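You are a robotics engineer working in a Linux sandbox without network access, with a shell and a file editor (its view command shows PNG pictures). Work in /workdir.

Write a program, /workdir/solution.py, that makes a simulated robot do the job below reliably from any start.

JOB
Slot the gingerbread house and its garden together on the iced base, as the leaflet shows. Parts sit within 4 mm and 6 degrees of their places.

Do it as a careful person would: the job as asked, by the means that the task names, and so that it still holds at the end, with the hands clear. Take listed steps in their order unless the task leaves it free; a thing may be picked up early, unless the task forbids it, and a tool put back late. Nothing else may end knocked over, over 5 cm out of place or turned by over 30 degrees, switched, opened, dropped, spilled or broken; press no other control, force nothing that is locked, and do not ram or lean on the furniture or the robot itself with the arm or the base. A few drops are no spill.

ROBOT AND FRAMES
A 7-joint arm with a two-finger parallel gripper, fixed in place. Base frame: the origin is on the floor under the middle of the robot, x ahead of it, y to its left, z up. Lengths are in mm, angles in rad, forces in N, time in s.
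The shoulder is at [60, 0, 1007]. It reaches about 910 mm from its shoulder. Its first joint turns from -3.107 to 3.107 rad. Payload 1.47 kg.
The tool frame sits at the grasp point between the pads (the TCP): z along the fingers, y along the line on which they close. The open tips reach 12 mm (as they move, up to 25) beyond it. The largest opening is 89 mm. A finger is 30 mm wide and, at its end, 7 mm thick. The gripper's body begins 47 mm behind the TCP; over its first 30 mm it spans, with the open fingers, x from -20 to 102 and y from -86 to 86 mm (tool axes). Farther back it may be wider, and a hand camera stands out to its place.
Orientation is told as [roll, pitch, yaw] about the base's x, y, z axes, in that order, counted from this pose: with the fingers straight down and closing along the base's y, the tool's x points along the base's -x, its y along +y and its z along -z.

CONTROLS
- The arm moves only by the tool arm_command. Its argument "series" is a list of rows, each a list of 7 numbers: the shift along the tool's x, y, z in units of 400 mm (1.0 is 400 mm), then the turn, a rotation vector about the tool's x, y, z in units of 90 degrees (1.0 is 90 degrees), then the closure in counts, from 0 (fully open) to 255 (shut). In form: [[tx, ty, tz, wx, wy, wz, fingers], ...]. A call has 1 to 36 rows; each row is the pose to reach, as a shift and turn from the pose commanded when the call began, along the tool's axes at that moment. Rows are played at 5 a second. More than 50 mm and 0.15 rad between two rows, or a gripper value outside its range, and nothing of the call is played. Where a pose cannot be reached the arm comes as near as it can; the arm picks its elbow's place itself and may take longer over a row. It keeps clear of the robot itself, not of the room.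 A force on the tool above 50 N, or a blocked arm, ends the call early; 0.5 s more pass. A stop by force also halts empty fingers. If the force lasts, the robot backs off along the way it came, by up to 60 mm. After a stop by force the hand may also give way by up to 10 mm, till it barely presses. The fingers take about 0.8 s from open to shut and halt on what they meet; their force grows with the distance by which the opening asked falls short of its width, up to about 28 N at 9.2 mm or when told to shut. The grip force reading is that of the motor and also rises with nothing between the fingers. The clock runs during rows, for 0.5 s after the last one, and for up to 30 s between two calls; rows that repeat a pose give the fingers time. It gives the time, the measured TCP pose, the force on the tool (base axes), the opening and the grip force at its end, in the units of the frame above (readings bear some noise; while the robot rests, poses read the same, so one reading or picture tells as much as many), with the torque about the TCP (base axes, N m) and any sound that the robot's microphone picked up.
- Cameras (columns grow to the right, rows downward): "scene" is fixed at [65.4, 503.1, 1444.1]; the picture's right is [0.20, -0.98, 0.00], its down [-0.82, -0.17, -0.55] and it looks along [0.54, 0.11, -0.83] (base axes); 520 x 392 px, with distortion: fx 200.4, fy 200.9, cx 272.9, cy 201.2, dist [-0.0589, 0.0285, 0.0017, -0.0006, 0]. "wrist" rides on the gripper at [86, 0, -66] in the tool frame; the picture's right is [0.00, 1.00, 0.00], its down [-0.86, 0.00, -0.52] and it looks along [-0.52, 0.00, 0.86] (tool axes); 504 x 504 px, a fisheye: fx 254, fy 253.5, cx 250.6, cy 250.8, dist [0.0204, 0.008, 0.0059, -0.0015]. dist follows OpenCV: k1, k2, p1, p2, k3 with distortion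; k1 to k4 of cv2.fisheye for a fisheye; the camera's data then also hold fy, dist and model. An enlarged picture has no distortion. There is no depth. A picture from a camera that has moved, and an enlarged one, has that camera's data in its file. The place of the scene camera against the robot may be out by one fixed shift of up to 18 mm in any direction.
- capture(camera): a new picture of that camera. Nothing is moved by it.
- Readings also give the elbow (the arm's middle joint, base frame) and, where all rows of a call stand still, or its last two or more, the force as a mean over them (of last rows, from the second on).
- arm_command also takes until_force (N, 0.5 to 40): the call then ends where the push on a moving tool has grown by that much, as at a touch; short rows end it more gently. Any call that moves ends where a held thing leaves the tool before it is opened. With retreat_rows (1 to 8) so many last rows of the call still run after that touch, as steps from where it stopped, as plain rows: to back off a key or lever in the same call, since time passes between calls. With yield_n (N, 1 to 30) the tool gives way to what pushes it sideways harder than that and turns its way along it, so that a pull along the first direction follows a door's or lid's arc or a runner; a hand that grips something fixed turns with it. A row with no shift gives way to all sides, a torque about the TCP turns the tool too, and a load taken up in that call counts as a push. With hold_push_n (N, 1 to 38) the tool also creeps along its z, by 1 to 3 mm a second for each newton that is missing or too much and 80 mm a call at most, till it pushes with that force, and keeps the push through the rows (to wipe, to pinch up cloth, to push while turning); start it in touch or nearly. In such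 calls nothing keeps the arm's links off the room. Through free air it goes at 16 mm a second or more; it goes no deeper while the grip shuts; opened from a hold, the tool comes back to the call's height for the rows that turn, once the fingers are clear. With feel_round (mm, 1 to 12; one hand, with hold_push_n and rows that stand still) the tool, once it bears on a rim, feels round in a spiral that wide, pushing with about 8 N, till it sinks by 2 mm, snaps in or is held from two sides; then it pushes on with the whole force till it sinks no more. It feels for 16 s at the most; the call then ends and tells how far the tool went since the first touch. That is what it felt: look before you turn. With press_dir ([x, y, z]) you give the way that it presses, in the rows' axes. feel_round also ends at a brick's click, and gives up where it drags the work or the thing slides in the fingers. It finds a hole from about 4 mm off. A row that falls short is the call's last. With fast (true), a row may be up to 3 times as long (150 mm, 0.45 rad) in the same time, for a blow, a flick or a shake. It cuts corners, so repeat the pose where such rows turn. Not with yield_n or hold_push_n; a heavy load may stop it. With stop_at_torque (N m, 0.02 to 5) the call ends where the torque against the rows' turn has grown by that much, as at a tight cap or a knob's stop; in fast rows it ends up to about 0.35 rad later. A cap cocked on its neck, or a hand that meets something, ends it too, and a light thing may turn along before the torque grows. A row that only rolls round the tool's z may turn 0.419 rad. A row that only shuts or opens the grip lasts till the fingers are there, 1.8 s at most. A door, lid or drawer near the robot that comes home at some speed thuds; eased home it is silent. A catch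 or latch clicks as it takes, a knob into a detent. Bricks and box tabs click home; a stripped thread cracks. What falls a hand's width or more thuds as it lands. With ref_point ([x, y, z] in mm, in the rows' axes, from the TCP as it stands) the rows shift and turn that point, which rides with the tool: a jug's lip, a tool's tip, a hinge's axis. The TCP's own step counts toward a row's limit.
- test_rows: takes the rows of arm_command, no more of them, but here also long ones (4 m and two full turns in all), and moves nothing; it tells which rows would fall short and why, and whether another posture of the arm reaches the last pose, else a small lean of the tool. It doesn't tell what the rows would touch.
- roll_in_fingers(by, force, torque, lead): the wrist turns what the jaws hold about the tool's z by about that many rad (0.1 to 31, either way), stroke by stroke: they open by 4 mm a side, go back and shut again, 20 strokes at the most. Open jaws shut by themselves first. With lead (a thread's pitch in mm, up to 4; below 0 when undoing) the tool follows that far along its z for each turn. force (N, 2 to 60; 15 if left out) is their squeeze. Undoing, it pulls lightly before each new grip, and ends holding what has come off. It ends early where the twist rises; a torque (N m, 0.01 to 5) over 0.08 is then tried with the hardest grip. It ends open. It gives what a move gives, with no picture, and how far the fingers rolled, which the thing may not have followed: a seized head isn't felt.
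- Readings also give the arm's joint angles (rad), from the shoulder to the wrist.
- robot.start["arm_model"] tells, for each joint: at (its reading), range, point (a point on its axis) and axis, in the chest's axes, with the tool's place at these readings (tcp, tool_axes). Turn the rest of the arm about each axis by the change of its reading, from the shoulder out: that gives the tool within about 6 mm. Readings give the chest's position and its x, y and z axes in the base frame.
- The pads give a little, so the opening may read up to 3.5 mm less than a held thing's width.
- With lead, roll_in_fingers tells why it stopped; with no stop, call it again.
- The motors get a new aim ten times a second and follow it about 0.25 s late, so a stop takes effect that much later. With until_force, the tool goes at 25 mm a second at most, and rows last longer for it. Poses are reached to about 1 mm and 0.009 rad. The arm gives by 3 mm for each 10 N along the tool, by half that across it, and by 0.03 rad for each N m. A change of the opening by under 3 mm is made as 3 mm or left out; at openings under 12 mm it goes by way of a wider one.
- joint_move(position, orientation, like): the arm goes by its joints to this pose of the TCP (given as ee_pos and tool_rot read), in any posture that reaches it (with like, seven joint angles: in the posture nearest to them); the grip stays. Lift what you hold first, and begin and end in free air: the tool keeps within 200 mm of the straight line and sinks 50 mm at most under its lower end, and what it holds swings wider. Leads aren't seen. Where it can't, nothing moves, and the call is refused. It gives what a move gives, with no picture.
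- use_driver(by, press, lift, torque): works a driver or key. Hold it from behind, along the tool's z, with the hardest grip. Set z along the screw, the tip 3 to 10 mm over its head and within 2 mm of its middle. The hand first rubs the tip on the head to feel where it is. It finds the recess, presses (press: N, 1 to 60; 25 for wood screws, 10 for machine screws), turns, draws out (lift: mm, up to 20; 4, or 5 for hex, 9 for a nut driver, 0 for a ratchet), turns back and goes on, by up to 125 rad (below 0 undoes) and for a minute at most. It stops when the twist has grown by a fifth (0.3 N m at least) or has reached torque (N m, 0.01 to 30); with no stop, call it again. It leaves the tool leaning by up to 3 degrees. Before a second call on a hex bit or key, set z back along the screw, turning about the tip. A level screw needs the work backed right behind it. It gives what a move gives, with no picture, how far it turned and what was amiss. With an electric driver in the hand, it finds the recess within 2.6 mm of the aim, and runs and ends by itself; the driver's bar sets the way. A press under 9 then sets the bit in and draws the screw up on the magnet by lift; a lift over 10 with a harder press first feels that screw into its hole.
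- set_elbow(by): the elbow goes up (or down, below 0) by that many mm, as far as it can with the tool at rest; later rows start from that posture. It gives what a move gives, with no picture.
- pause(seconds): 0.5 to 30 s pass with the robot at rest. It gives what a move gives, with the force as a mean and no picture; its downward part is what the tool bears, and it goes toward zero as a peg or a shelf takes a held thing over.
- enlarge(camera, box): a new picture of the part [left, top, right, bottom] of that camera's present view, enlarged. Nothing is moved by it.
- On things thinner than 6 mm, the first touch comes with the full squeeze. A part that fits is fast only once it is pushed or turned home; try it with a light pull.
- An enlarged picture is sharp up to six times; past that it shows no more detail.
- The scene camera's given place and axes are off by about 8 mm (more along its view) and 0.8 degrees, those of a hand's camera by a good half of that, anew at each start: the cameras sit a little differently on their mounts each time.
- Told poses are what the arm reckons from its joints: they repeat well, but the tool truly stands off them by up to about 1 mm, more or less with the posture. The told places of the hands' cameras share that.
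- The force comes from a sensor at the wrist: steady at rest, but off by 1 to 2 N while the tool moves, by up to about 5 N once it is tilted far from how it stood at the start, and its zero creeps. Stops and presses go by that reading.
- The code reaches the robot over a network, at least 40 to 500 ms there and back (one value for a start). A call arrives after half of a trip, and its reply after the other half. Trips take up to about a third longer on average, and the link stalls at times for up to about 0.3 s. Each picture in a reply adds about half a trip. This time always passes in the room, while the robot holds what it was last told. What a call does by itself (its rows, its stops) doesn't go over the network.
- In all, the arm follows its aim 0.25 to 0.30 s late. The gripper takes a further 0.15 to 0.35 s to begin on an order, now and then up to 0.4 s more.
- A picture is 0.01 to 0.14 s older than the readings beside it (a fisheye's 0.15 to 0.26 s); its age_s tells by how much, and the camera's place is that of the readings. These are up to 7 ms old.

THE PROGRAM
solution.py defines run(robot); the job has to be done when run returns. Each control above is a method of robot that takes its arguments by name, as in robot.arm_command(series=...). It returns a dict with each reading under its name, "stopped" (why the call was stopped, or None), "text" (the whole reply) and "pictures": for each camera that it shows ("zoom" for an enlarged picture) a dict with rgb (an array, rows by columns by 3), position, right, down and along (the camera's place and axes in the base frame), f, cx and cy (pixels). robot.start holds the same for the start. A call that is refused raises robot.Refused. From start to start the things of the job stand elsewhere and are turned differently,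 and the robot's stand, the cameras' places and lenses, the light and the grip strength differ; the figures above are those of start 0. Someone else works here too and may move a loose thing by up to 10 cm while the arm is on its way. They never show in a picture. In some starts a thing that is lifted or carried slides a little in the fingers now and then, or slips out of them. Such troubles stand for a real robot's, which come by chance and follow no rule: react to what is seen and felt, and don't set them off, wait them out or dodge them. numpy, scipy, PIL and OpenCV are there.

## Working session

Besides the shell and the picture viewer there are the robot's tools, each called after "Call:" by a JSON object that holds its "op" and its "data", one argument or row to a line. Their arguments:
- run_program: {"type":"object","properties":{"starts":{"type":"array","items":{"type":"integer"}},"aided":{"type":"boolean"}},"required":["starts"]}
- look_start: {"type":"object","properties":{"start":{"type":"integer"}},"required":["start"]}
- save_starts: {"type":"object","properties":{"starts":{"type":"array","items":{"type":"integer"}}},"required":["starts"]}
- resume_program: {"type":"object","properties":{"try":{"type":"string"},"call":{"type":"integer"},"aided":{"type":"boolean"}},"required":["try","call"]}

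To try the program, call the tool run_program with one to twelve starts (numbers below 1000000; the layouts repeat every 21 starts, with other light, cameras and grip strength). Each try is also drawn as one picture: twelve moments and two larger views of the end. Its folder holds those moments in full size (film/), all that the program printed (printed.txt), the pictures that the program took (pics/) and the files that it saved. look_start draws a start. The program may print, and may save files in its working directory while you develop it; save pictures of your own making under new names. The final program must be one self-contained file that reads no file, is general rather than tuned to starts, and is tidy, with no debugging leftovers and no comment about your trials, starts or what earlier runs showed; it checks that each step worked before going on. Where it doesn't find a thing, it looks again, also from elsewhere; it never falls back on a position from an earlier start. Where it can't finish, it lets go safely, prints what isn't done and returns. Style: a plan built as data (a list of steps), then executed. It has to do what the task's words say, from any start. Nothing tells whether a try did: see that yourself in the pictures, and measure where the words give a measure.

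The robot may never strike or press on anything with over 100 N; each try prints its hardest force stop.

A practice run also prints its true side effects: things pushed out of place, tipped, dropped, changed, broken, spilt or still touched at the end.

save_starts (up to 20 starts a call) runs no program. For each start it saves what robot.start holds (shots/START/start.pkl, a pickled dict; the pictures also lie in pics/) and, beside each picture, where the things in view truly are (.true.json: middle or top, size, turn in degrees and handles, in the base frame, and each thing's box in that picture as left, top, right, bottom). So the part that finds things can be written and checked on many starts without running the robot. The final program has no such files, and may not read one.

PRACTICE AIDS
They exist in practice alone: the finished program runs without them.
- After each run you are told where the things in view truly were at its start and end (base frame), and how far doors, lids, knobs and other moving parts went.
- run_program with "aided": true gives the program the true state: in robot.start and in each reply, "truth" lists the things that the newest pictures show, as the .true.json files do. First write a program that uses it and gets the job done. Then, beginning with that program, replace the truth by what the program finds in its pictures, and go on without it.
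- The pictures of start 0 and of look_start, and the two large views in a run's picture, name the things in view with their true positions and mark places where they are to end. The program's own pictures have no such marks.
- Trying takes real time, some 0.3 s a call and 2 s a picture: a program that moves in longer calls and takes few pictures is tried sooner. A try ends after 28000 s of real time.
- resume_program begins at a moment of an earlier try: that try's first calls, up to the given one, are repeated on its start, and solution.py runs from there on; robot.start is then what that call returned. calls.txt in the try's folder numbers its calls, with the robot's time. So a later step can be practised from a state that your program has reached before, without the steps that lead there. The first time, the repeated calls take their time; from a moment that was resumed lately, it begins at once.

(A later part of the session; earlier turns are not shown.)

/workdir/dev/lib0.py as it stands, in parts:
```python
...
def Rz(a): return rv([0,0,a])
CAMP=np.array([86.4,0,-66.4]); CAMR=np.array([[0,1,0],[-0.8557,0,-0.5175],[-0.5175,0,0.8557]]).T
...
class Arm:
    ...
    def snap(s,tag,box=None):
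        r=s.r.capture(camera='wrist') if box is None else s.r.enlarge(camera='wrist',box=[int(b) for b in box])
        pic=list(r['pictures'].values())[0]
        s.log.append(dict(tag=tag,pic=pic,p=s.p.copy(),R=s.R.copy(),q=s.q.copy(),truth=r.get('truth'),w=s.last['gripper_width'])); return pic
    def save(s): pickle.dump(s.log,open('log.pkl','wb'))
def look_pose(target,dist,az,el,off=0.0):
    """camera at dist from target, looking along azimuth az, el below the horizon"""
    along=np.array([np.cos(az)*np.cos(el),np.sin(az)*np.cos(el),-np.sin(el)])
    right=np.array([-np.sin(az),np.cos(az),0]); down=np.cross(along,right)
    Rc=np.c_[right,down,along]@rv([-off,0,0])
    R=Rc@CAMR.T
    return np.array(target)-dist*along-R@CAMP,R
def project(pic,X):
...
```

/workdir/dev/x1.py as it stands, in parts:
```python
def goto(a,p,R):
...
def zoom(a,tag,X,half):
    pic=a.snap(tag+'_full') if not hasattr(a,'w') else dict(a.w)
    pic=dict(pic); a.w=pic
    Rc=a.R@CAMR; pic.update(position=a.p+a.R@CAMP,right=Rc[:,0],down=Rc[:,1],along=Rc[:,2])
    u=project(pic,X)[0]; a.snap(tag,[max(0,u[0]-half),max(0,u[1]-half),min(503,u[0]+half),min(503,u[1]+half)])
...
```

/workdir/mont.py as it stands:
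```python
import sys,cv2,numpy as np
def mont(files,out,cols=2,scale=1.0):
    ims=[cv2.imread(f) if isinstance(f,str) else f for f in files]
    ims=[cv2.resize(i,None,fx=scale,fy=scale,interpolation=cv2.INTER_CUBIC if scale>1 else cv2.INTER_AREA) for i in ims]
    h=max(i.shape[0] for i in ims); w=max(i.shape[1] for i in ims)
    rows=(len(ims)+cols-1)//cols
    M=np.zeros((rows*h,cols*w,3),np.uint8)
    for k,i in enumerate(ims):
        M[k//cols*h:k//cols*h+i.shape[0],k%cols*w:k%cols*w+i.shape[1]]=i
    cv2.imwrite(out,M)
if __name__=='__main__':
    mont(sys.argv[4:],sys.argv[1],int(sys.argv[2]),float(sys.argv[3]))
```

View /workdir/v/a.png

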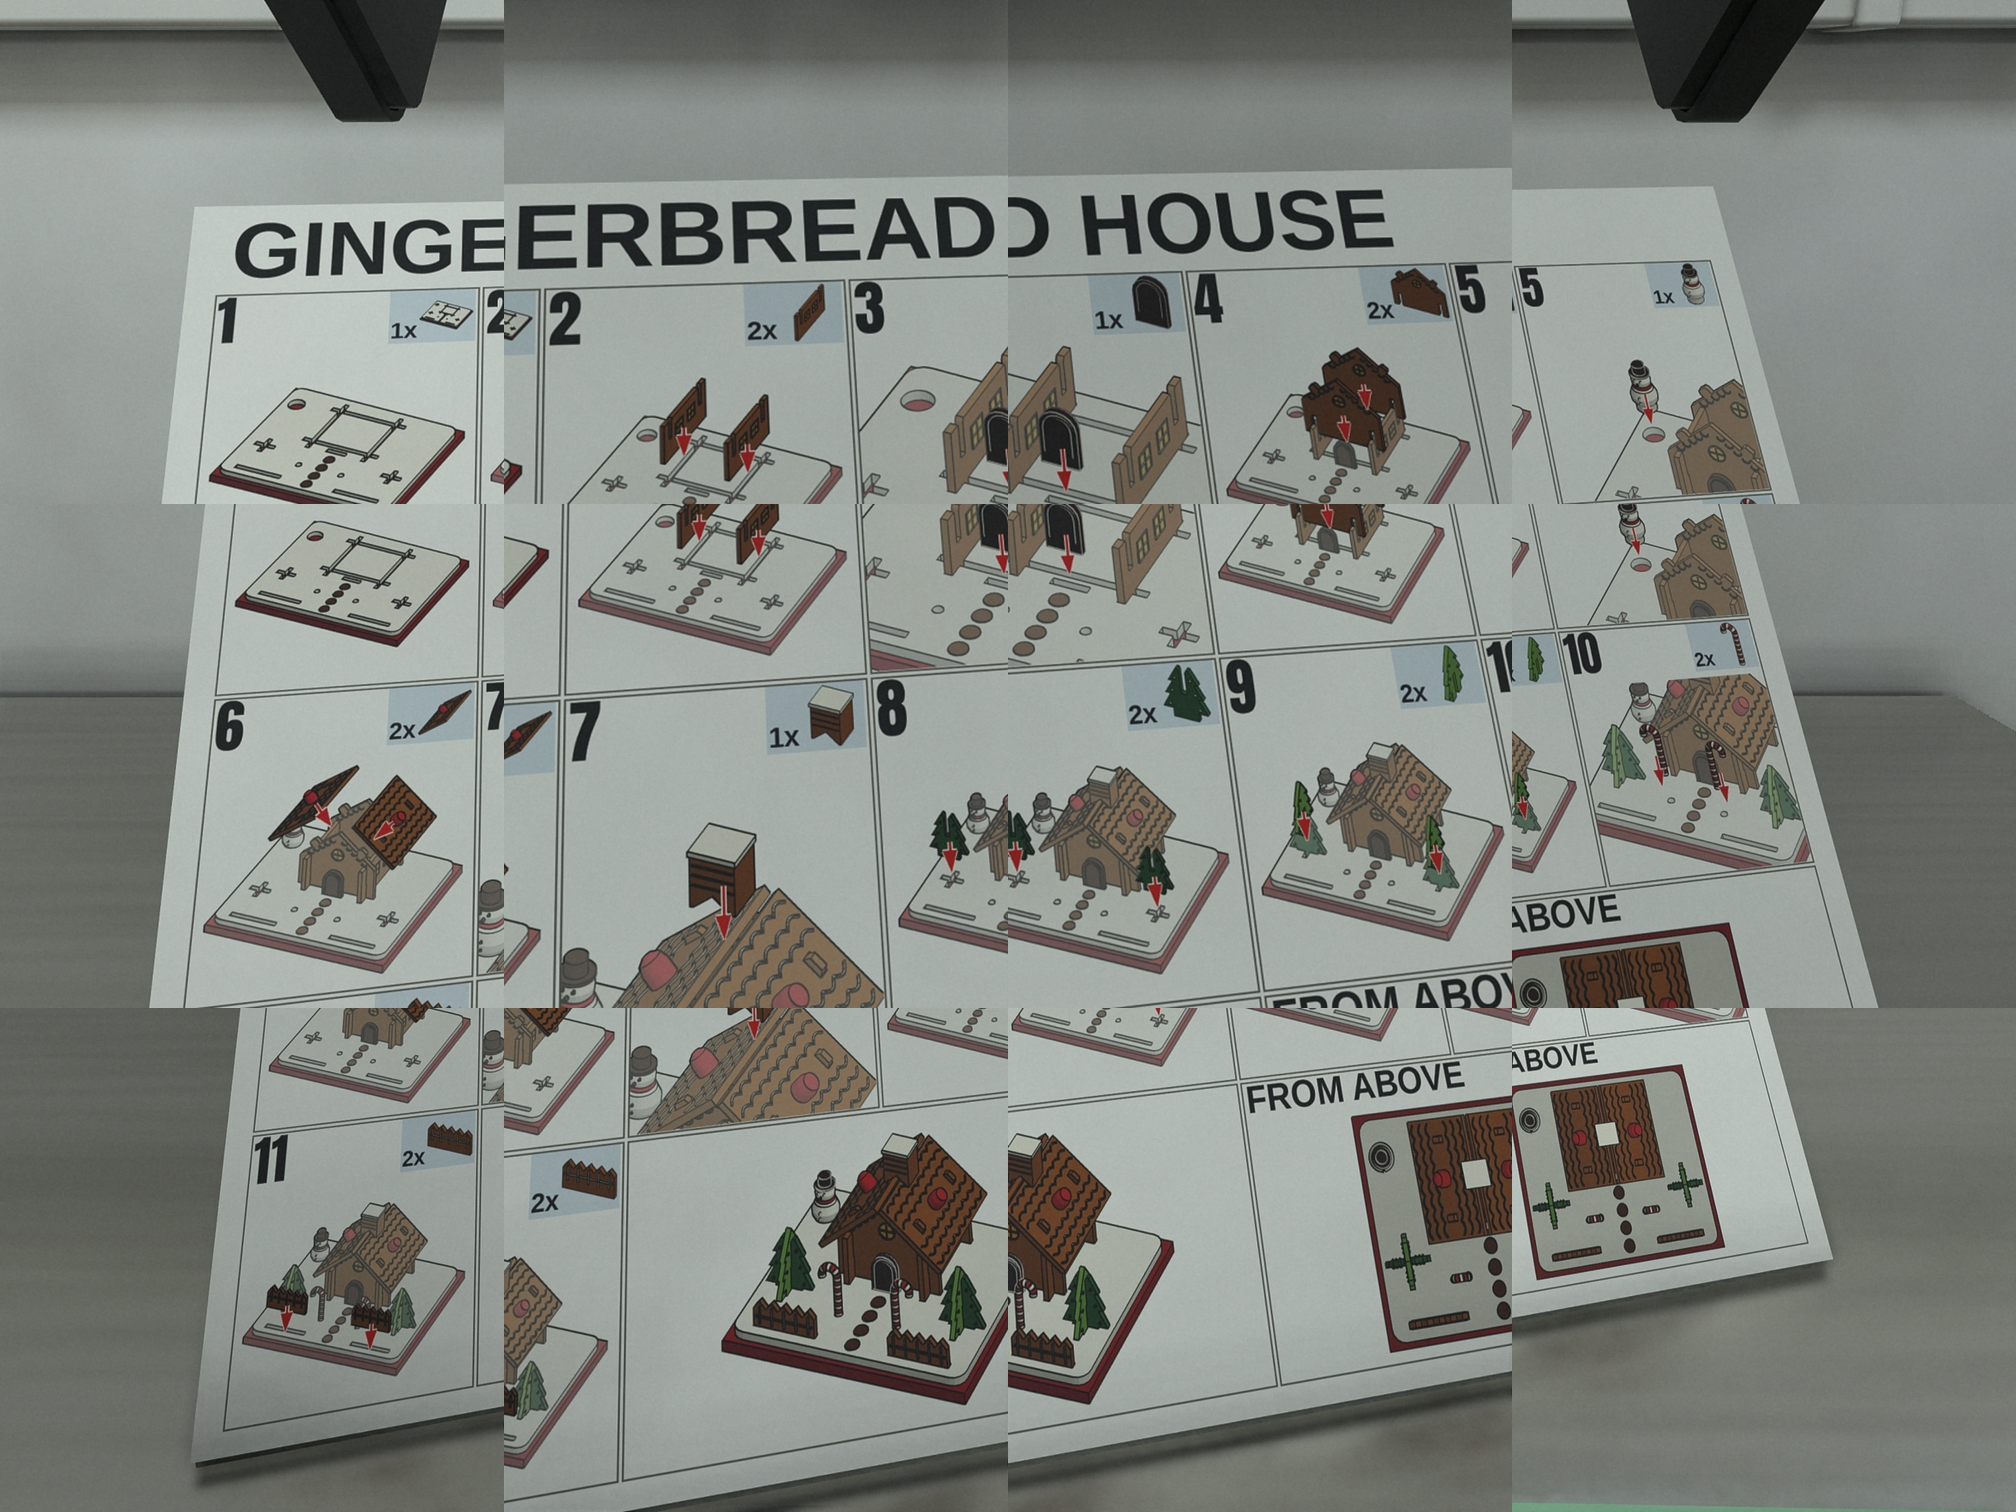

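View /workdir/v/b.png

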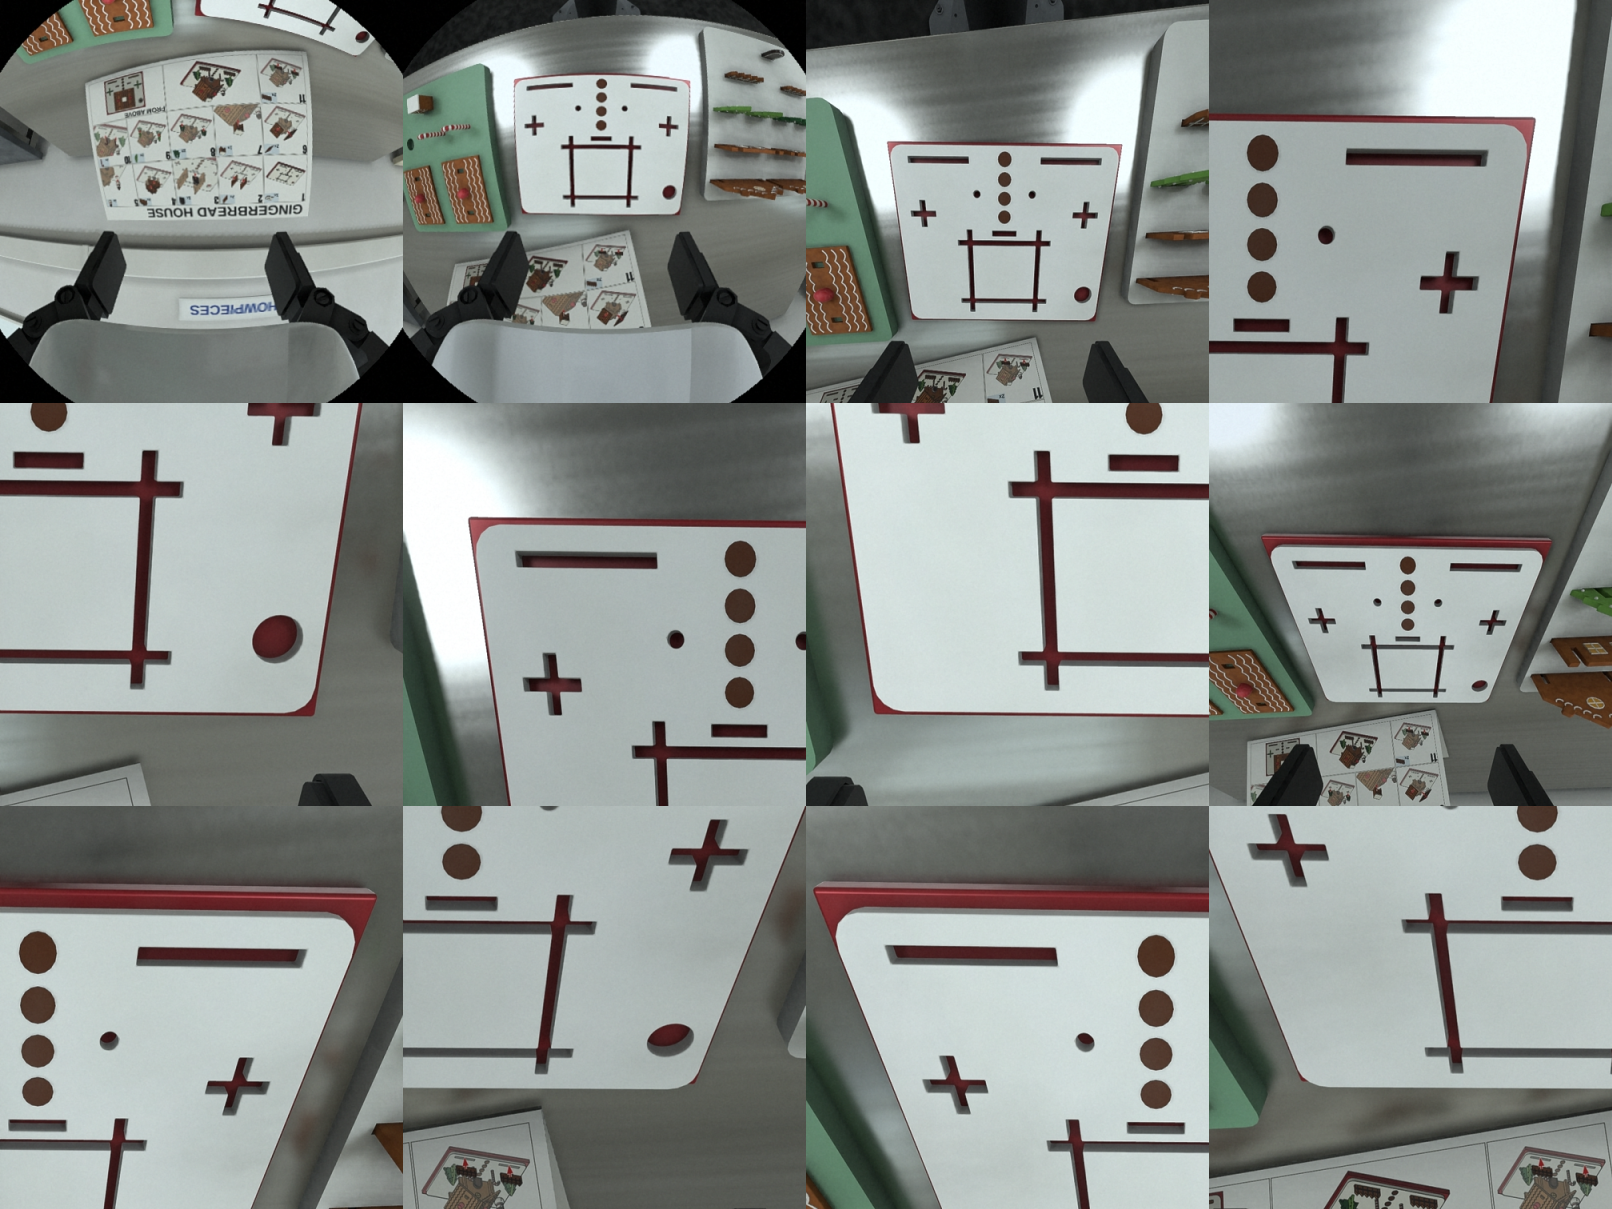

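```bash
cd /workdir; python3 - <<'E'
s=open('dev/x1.py').read()
s=s[:s.index('def run')]
open('dev/xh.py','w').write(s)
E
cat > dev/x2.py <<'E'
def run(robot):
    a=Arm(robot); D=np.radians
    for c in ([690,440,795],[775,355,795]):
        goto(a,*look_pose(np.array(c,float),215,D(45),D(38),off=D(3)))
        a.snap('leaf'); 
        for dv in (-30,30):
            for du in (-35,35): a.snap('leaf',[250+du-42,237+dv-42,250+du+42,237+dv+42])
    O=np.array([269.5,669,761.]); Rr=Rz(D(-47))
    parts={'gable':(66,0,42),'wall':(66,-60,20),'light':(34,-120,26),'dark':(-34,-120,21),'fence':(66,-180,6),'door':(0,-235,12)}
    for (x,y,az,el,dist) in ((30,-60,43,45,260),(0,-180,43,40,260),(0,-140,43,80,260),(50,-100,100,55,260),(30,-100,-10,60,260)):
        if goto(a,*look_pose(O+Rr@[x,y,20],dist,D(az),D(el),off=D(8))):
            a.snap('rack')
            for n,v in parts.items(): zoom(a,n,O+Rr@v,75 if n in('gable','wall') else 48)
    O=np.array([691,213,761.]); Rr=Rz(D(-46))
    parts={'roof':(-64,0,10),'cane':(-56,-113,25),'chim':(50,-170,20),'snow':(170,20,15)}
    for (x,y,az,el,dist) in ((0,-110,44,40,260),(0,-50,44,80,260),(0,-100,-40,55,260),(140,0,-20,45,230),(140,0,40,55,230)):
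        if goto(a,*look_pose(O+Rr@[x,y,20],dist,D(az),D(el),off=D(8))):
            a.snap('tray')
            for n,v in parts.items(): zoom(a,n,O+Rr@v,75 if n in('roof','cane') else 60)
    a.save()
E
cat dev/lib0.py dev/xh.py dev/x2.py > solution.py
```

```text
(no output)
```

Call:
{"op": "run_program", "data": {
  "starts": [0],
  "aided": true
}}

```text
start 0: the program crashed; ended at 60 s after 61 calls; force stops 0; side effects: none; picture: runs/004_start0/film.png
truly, at the start (base frame, mm): iced house base middle [436.0, 403.0, 750.0], turned -50.0 degrees; gingerbread side wall middle [181.0, 676.0, 780.0], turned -47.0 degrees; gingerbread gable middle [225.0, 717.0, 803.0], turned -47.0 degrees; dark tree half middle [114.0, 660.0, 782.0], turned -47.0 degrees; light tree half middle [205.0, 562.0, 787.0], turned -47.0 degrees; gingerbread fence middle [93.0, 595.0, 767.0], turned -47.0 degrees; gingerbread roof panel middle [646.0, 259.0, 772.0], turned -46.0 degrees; candy cane middle [550.0, 196.0, 782.0], turned -46.0 degrees; gingerbread side wall middle [271.0, 580.0, 780.0], turned -47.0 degrees; gingerbread gable middle [314.0, 621.0, 803.0], turned -47.0 degrees; dark tree half middle [159.0, 612.0, 782.0], turned -47.0 degrees; light tree half middle [250.0, 514.0, 787.0], turned -47.0 degrees; gingerbread fence middle [183.0, 498.0, 767.0], turned -47.0 degrees; gingerbread roof panel middle [736.0, 167.0, 772.0], turned -46.0 degrees; candy cane middle [592.0, 153.0, 782.0], turned -46.0 degrees; chocolate door middle [97.0, 509.0, 773.0], turned -47.0 degrees
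truly, at the end (base frame, mm): iced house base middle [436.0, 403.0, 750.0], turned -50.0 degrees; gingerbread side wall middle [181.0, 676.0, 780.0], turned -47.0 degrees; gingerbread gable middle [225.0, 717.0, 803.0], turned -47.0 degrees; dark tree half middle [114.0, 660.0, 782.0], turned -47.0 degrees; light tree half middle [205.0, 562.0, 787.0], turned -47.0 degrees; gingerbread fence middle [93.0, 595.0, 767.0], turned -47.0 degrees; gingerbread roof panel middle [646.0, 259.0, 772.0], turned -46.0 degrees; candy cane middle [550.0, 196.0, 782.0], turned -46.0 degrees; gingerbread side wall middle [271.0, 580.0, 780.0], turned -47.0 degrees; gingerbread gable middle [314.0, 621.0, 803.0], turned -47.0 degrees; dark tree half middle [159.0, 612.0, 782.0], turned -47.0 degrees; light tree half middle [250.0, 514.0, 787.0], turned -47.0 degrees; gingerbread fence middle [183.0, 498.0, 767.0], turned -47.0 degrees; gingerbread roof panel middle [736.0, 167.0, 772.0], turned -46.0 degrees; candy cane middle [592.0, 153.0, 782.0], turned -46.0 degrees; chocolate door middle [97.0, 509.0, 773.0], turned -47.0 degrees
772 [ 3.   -0.89 -2.14  1.49 -0.89  0.79 -2.88]
None [ 0.24138549  0.54138549 -0.34596588]
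goto [730. 310. 902.] 0.0015547284501614288 [ 0.44  0.74 -0.06  1.31  0.29  0.73  2.58]
None [-0.15861451  0.04138549 -0.54596588]
goto [188. 552. 935.] 0.0003012976990140936 [ 1.98  0.2  -0.6   2.05 -0.2   0.64 -2.35]
None [0.06004225 0.10278762 0.05241459]
goto [ 70. 483. 928.] 7.516216114333686e-05 [ 2.14 -0.07 -0.48  2.33 -0.66  0.68 -1.75]
None [ 0.00109743 -0.12847449  0.02050851]
goto [185. 590. 953.] 0.007758347361566871 [ 1.61  0.73 -0.52  1.09  0.43  1.61 -2.75]
None [ 0.93950635 -0.19262892 -0.21674197]
goto [239. 514. 947.] 19.91611676828453 [-0.05  0.84  1.57  1.92 -0.89  1.14 -3.  ]
goto [181. 585. 951.] 0.02446683536827185 [ 1.94  0.54 -0.7   1.49  0.24  1.22 -1.73]
None [0.5334256  0.43534578 0.37848498]
goto [546.  73. 928.] 0.0036559510865728814 [ 0.37 -0.08 -0.29  2.37  0.54  0.54  2.02]
None [-0.22166712 -0.40977583  0.12050851]
goto [672. 195. 953.] 98.8903826239195 [ 0.33  1.31  0.39  0.1   2.66 -1.61 -0.37]
goto [580. 176. 947.] 0.000490722424585426 [ 0.42  0.21 -0.03  1.87 -0.21  0.97 -1.94]
None [ 0.26106069 -0.38177194  0.08815839]
goto [734. 132. 914.] 0.002201345415296972 [ 0.27  0.57 -0.04  1.52 -0.28  0.75 -2.37]
None [ 0.30060915 -0.03882537  0.46561802]
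Traceback (most recent call last):
  File "solution.py", line 113, in run
    for n,v in parts.items(): zoom(a,n,O+Rr@v,75 if n in('roof','cane') else 60)
                              ~~~~^^^^^^^^^^^^^^^^^^^^^^^^^^^^^^^^^^^^^^^^^^^^^^
  File "solution.py", line 94, in zoom
    u=project(pic,X)[0]; a.snap(tag,[max(0,u[0]-half),max(0,u[1]-half),min(503,u[0]+half),min(503,u[1]+half)])
                         ~~~~~~^^^^^^^^^^^^^^^^^^^^^^^^^^^^^^^^^^^^^^^^^^^^^^^^^^^^^^^^^^^^^^^^^^^^^^^^^^^^^^^
  File "solution.py", line 56, in snap
    r=s.r.capture(camera='wrist') if box is None else s.r.enlarge(camera='wrist',box=[int(b) for b in box])
                                                      ~~~~~~~~~~~^^^^^^^^^^^^^^^^^^^^^^^^^^^^^^^^^^^^^^^^^^
Refused: -26 is not a number from 0 to 504
```

```bash
cd /workdir; cat > dev/util.py <<'E'
import sys,json,glob,os,cv2,numpy as np
sys.path.insert(0,'/workdir'); sys.path.insert(0,'/workdir/dev')
from mont import mont
np.set_printoptions(precision=2,suppress=True,linewidth=200)
def loadpic(f):
    d=json.load(open(f[:-4]+'.json'))
    for k in ('position','right','down','along','dist'):
        if k in d: d[k]=np.array(d[k],float)
    d['rgb']=cv2.imread(f)[...,::-1].copy(); d['file']=f; return d
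def loadrun(r,kind=''):
    return [loadpic(f) for f in sorted(glob.glob(f'/workdir/runs/{r}/pics/*{kind}.png'),key=lambda f:int(os.path.basename(f).split('_')[0]))]
E
ls runs/004_start0/pics/*.png | xargs -n1 basename | tr '\n' ' '; python3 - <<'E'
import sys; sys.path.insert(0,'/workdir/dev')
from util import *
Z=loadrun('004_start0','zoom')
print(len(Z))
mont([z['rgb'][::-1,::-1,::-1] for z in Z[:4][::-1]+Z[4:8][::-1]][0:2]+[z['rgb'][::-1,::-1,::-1] for z in Z[4:8][::-1]][0:2]+[z['rgb'][::-1,::-1,::-1] for z in Z[:4][::-1]][2:]+[z['rgb'][::-1,::-1,::-1] for z in Z[4:8][::-1]][2:],'v/a.png',4,0.95)
mont([z['rgb'][::-1,::-1,::-1] for z in Z[8:20]],'v/b.png',4,0.9)
E
```

```text
000_scene.png 000_wrist.png 002_wrist.png 003_zoom.png 004_zoom.png 005_zoom.png 006_zoom.png 009_wrist.png 010_zoom.png 011_zoom.png 012_zoom.png 013_zoom.png 016_wrist.png 017_wrist.png 018_zoom.png 019_zoom.png 020_zoom.png 021_zoom.png 022_zoom.png 023_zoom.png 026_wrist.png 027_zoom.png 028_zoom.png 029_zoom.png 030_zoom.png 031_zoom.png 032_zoom.png 035_wrist.png 036_zoom.png 037_zoom.png 038_zoom.png 039_zoom.png 040_zoom.png 041_zoom.png 044_wrist.png 045_zoom.png 046_zoom.png 047_zoom.png 048_zoom.png 049_zoom.png 050_zoom.png 053_wrist.png 054_zoom.png 055_zoom.png 056_zoom.png 057_zoom.png 060_wrist.png 061_zoom.png 062_zoom.png 063_zoom.png 064_zoom.png 066_wrist.png 067_zoom.png 41
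```

View /workdir/v/a.png

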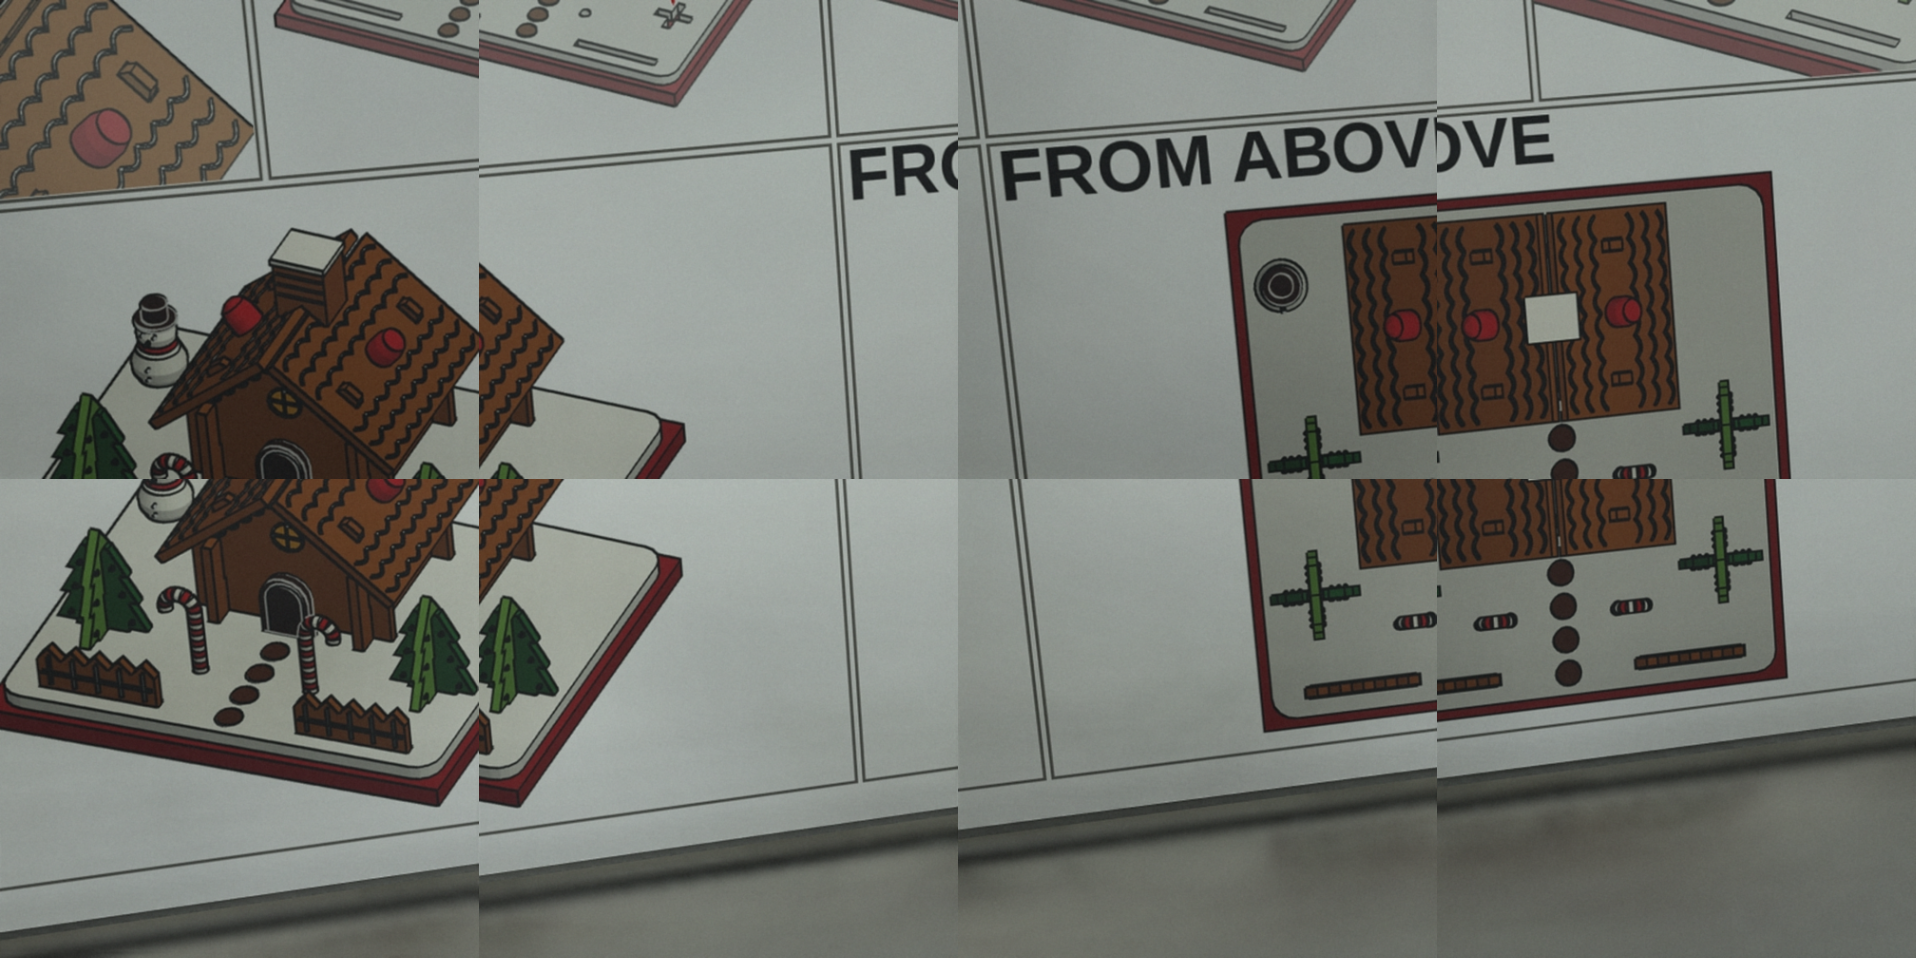

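View /workdir/v/b.png

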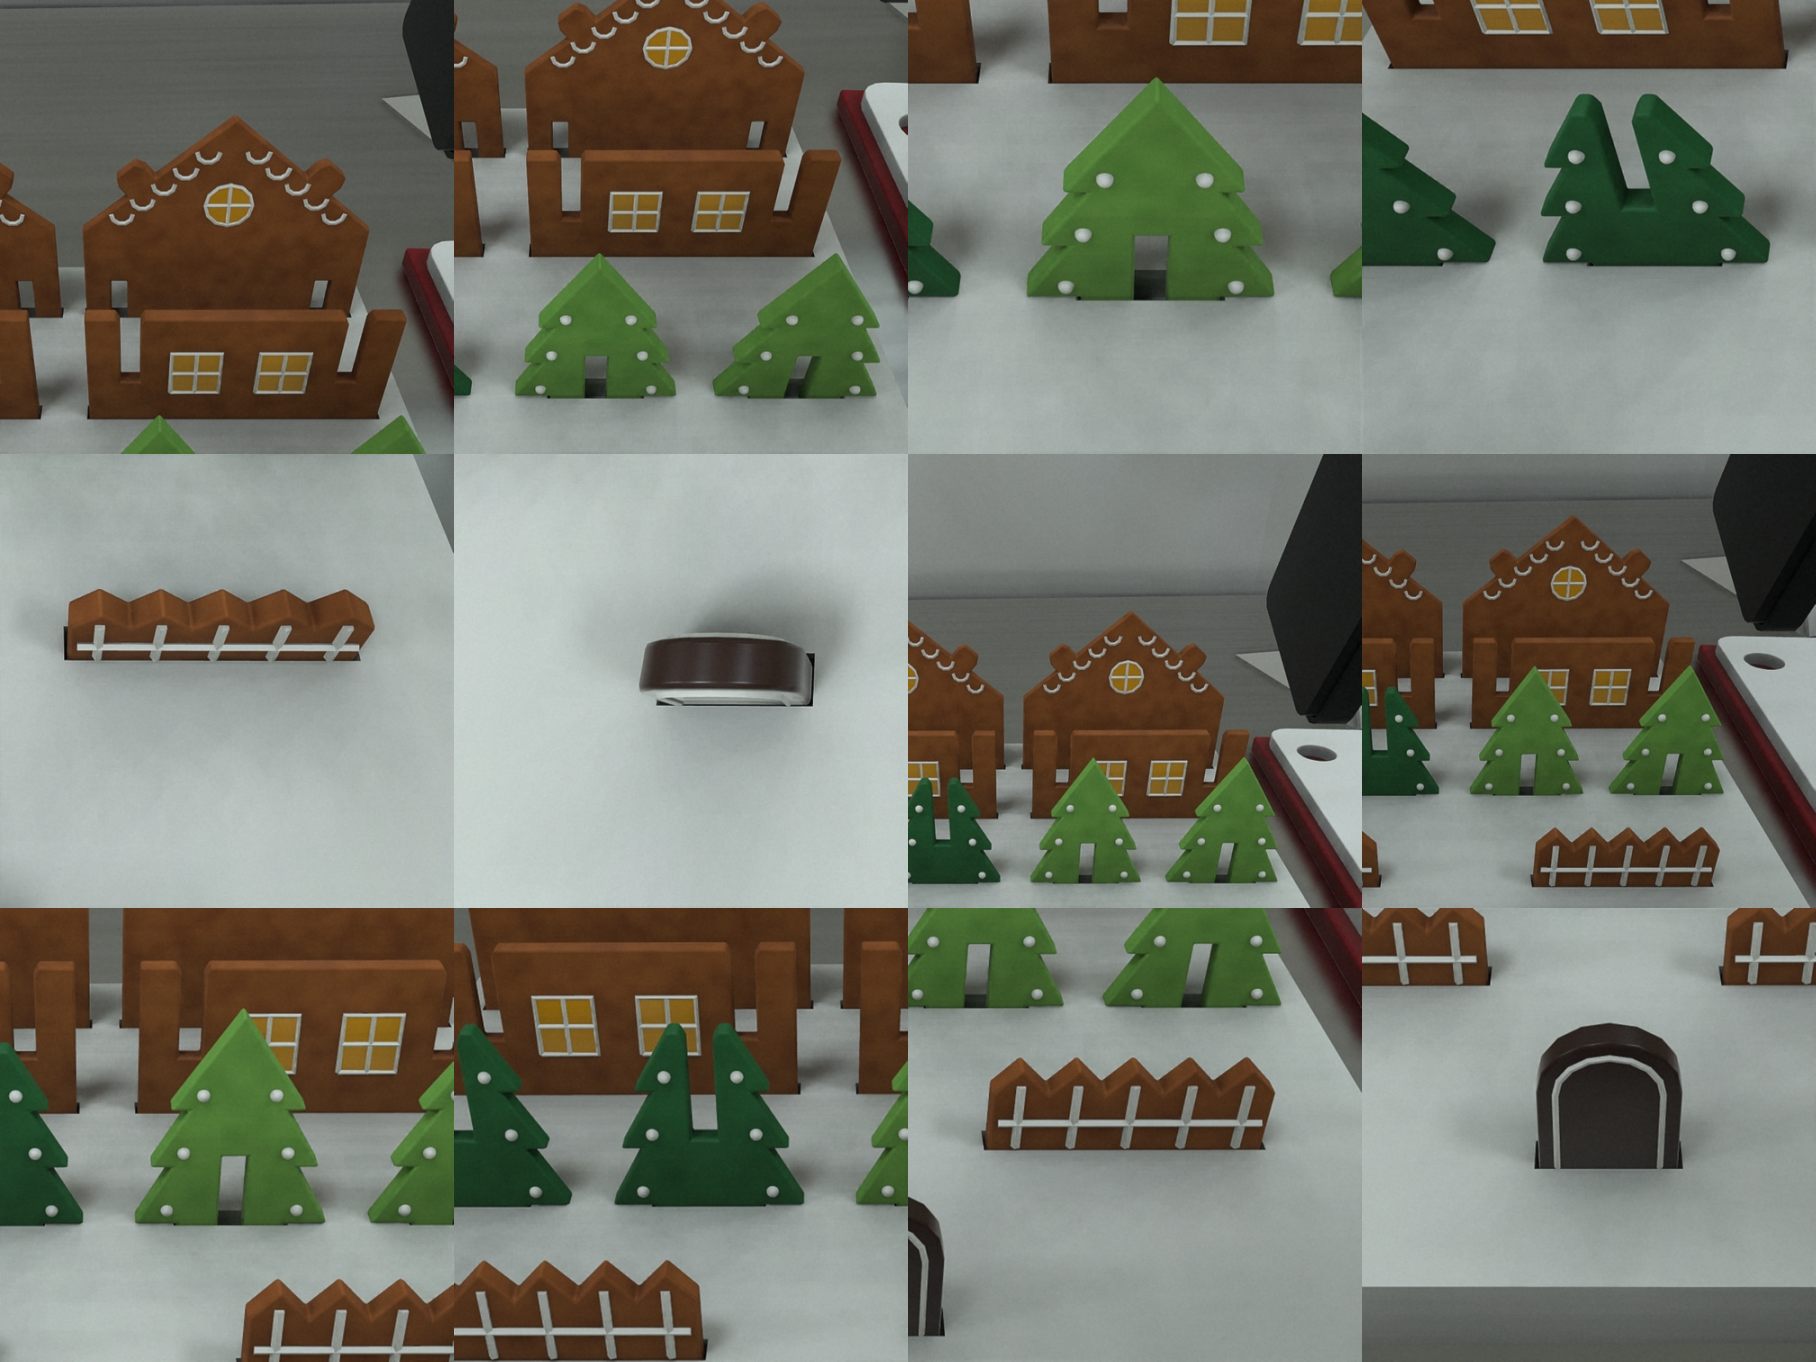

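```bash
cd /workdir; python3 - <<'E'
import sys; sys.path.insert(0,'/workdir/dev')
from util import *
Z=loadrun('004_start0','zoom')
mont([z['rgb'][::-1,::-1,::-1] for z in Z[32:41]+[Z[20],Z[22],Z[26]]],'v/b.png',4,0.9)
E
```

```text
(no output)
```

View /workdir/v/b.png

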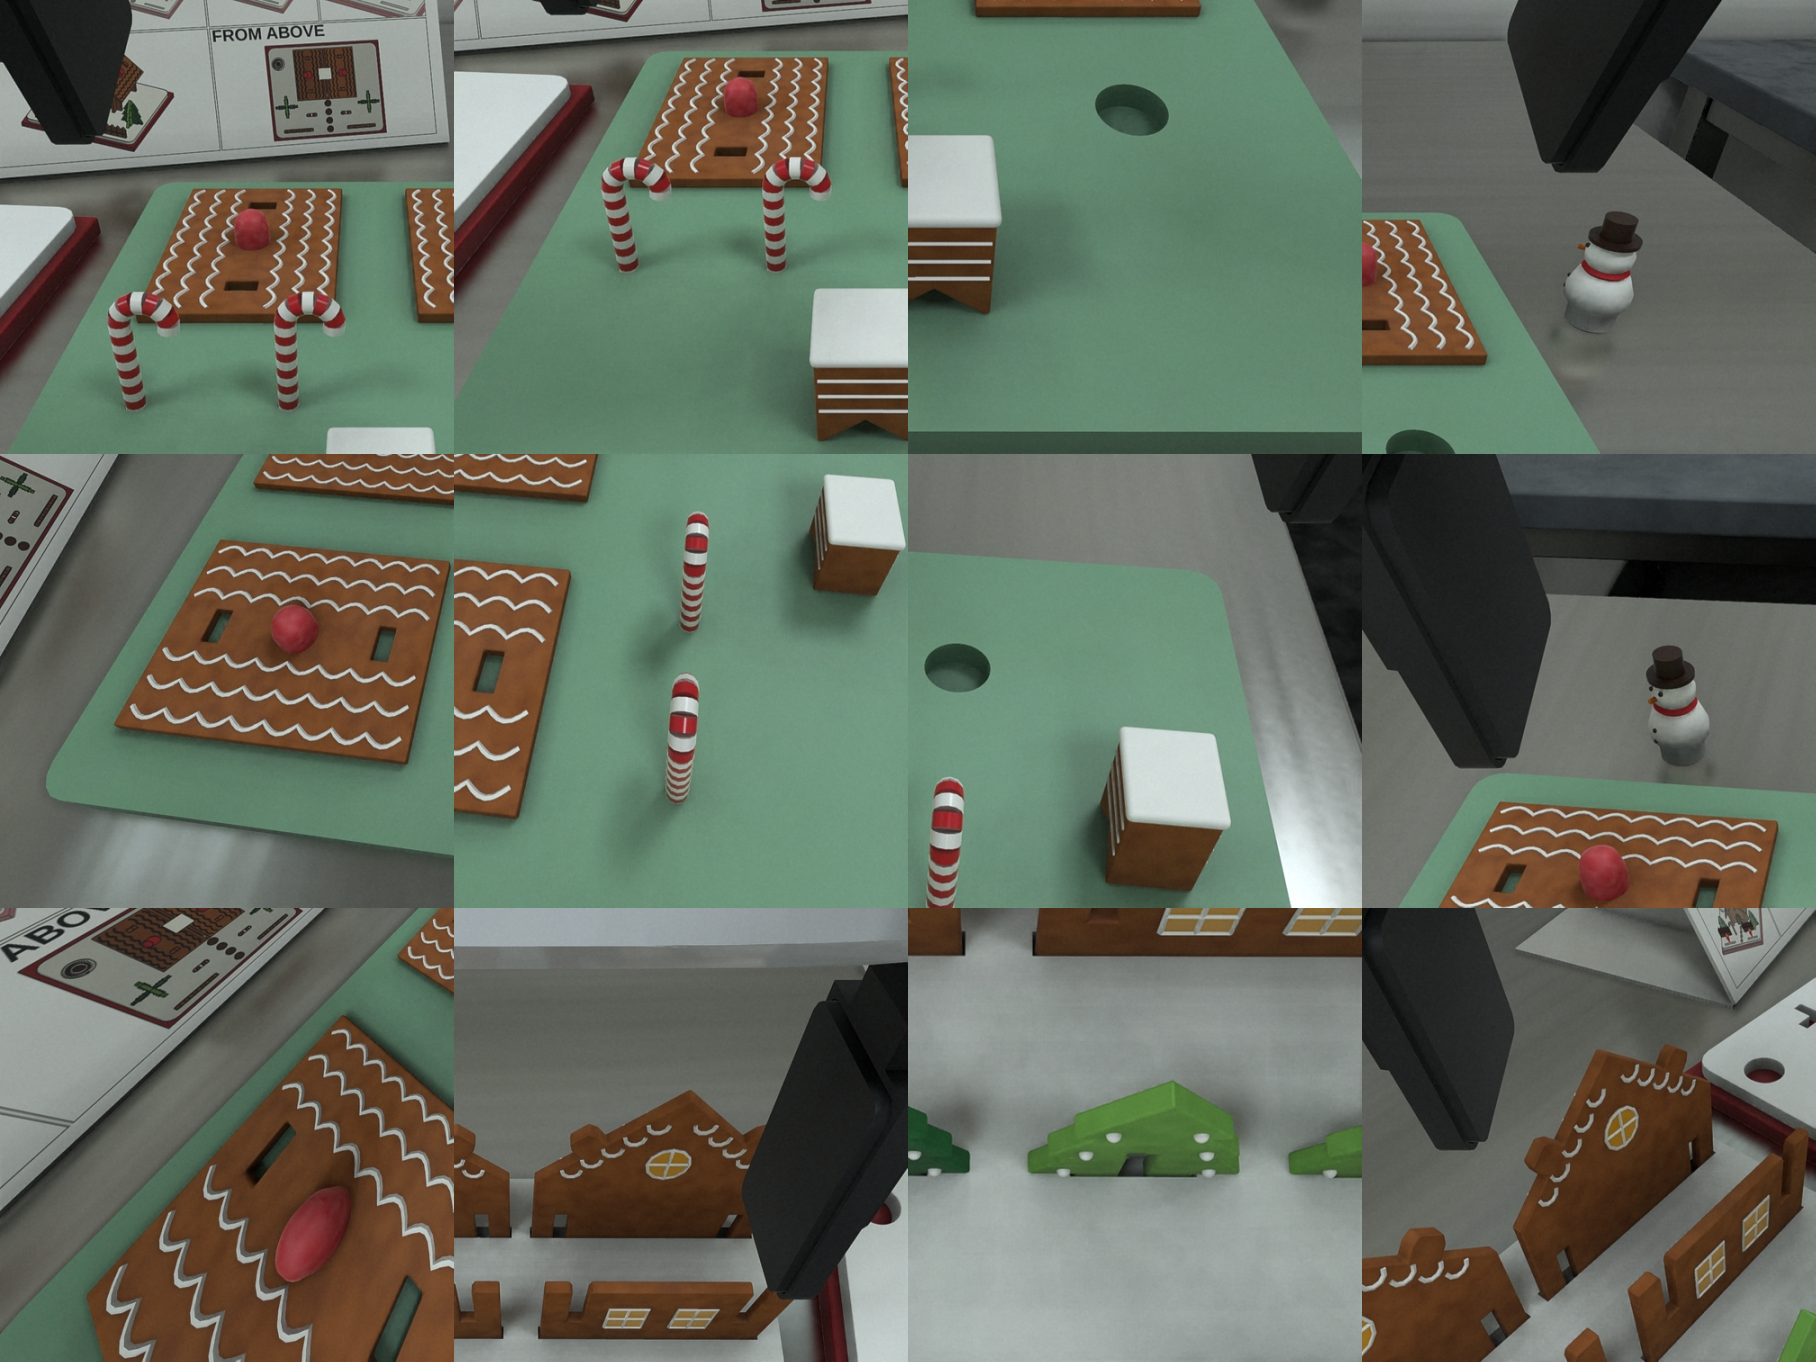

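```bash
cd /workdir; cat >> dev/util.py <<'E'
from lib0 import project,Rz,rv,unit,CAMP,CAMR,pickle
def ortho(pic,O,ex,ey,x0,x1,y0,y1,s):
    xs=np.arange(x0,x1,1/s)+.5/s; ys=np.arange(y1,y0,-1/s)-.5/s
    X,Y=np.meshgrid(xs,ys); P=O+X.reshape(-1,1)*ex+Y.reshape(-1,1)*ey
    u=project(pic,P).astype(np.float32)
    return cv2.remap(np.ascontiguousarray(pic['rgb'][...,::-1]),u[:,0].reshape(X.shape),u[:,1].reshape(X.shape),cv2.INTER_CUBIC)
def grid(im,x0,x1,y0,y1,s,step=10,lab=20):
    ov=im.copy()
    for x in range(int(np.ceil(x0/step))*step,int(x1)+1,step):
        u=int(round((x-x0)*s-.5)); cv2.line(ov,(u,0),(u,im.shape[0]),(255,255,0),1)
    for y in range(int(np.ceil(y0/step))*step,int(y1)+1,step):
        v=int(round((y1-y)*s-.5)); cv2.line(ov,(0,v),(im.shape[1],v),(255,255,0),1)
    im=cv2.addWeighted(ov,0.3,im,0.7,0)
    for x in range(int(np.ceil(x0/lab))*lab,int(x1)+1,lab): cv2.putText(im,str(x),(int((x-x0)*s)+1,12),0,0.4,(0,255,255),1)
    for y in range(int(np.ceil(y0/lab))*lab,int(y1)+1,lab): cv2.putText(im,str(y),(1,int((y1-y)*s)-2),0,0.4,(0,255,255),1)
    return im
E
python3 - <<'E'
import sys; sys.path.insert(0,'/workdir/dev')
from util import *
L=pickle.load(open('runs/003_start0/log.pkl','rb'))
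print([(i,l['tag']) for i,l in enumerate(L)][12:])
R=Rz(np.radians(-50)); O=np.array([436,403,760.])
ims=[ortho(l['pic'],O,R[:,0],R[:,1],-150,150,-125,125,5) for l in L[15:19]]
acc=np.zeros_like(ims[0])
for i in ims: m=i.sum(2)>0; m=cv2.erode(m.astype(np.uint8),np.ones((7,7)))>0; acc[m]=i[m]
cv2.imwrite('v/a.png',grid(acc,-150,150,-125,125,5))
for l in L[13:19]:
    p=l['pic']; Rc=np.c_[p['right'],p['down'],p['along']]
    print(l['R'].T@(p['position']-l['p']),(l['R'].T@Rc).ravel().round(4).tolist(),p['f'],p['cx'],p['cy'])
E
```

```text
[(12, 'leaf'), (13, 'base_full'), (14, 'base'), (15, 'base'), (16, 'base'), (17, 'base'), (18, 'base'), (19, 'base'), (20, 'base'), (21, 'base'), (22, 'base'), (23, 'base'), (24, 'base'), (25, 'base'), (26, 'base'), (27, 'base'), (28, 'base'), (29, 'base'), (30, 'base'), (31, 'base'), (32, 'base'), (33, 'base')]
[ 86.12  -0.   -66.22] [-0.0002, -0.855, -0.5186, 1.0, 0.0009, -0.002, 0.0023, -0.5186, 0.855] 254.0 250.6 250.8
[ 86.17   0.14 -66.42] [-0.0003, -0.8547, -0.5193, 0.9999, 0.0012, -0.0026, 0.0029, -0.5192, 0.8546] 281.2 251.0 380.4
[ 86.19   0.14 -66.52] [-0.0003, -0.8546, -0.5194, 0.9999, 0.0013, -0.0026, 0.003, -0.5193, 0.8546] 652.9 73.1 612.4
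[ 86.19   0.14 -66.52] [-0.0003, -0.8546, -0.5193, 0.9999, 0.0013, -0.0027, 0.003, -0.5193, 0.8546] 820.8 69.8 330.2
[ 86.17   0.14 -66.42] [-0.0003, -0.8547, -0.5193, 0.9999, 0.0012, -0.0027, 0.003, -0.5192, 0.8546] 651.2 427.7 615.0
[ 86.17   0.14 -66.42] [-0.0003, -0.8547, -0.5193, 0.9999, 0.0012, -0.0027, 0.003, -0.5193, 0.8546] 822.1 431.3 334.0
```

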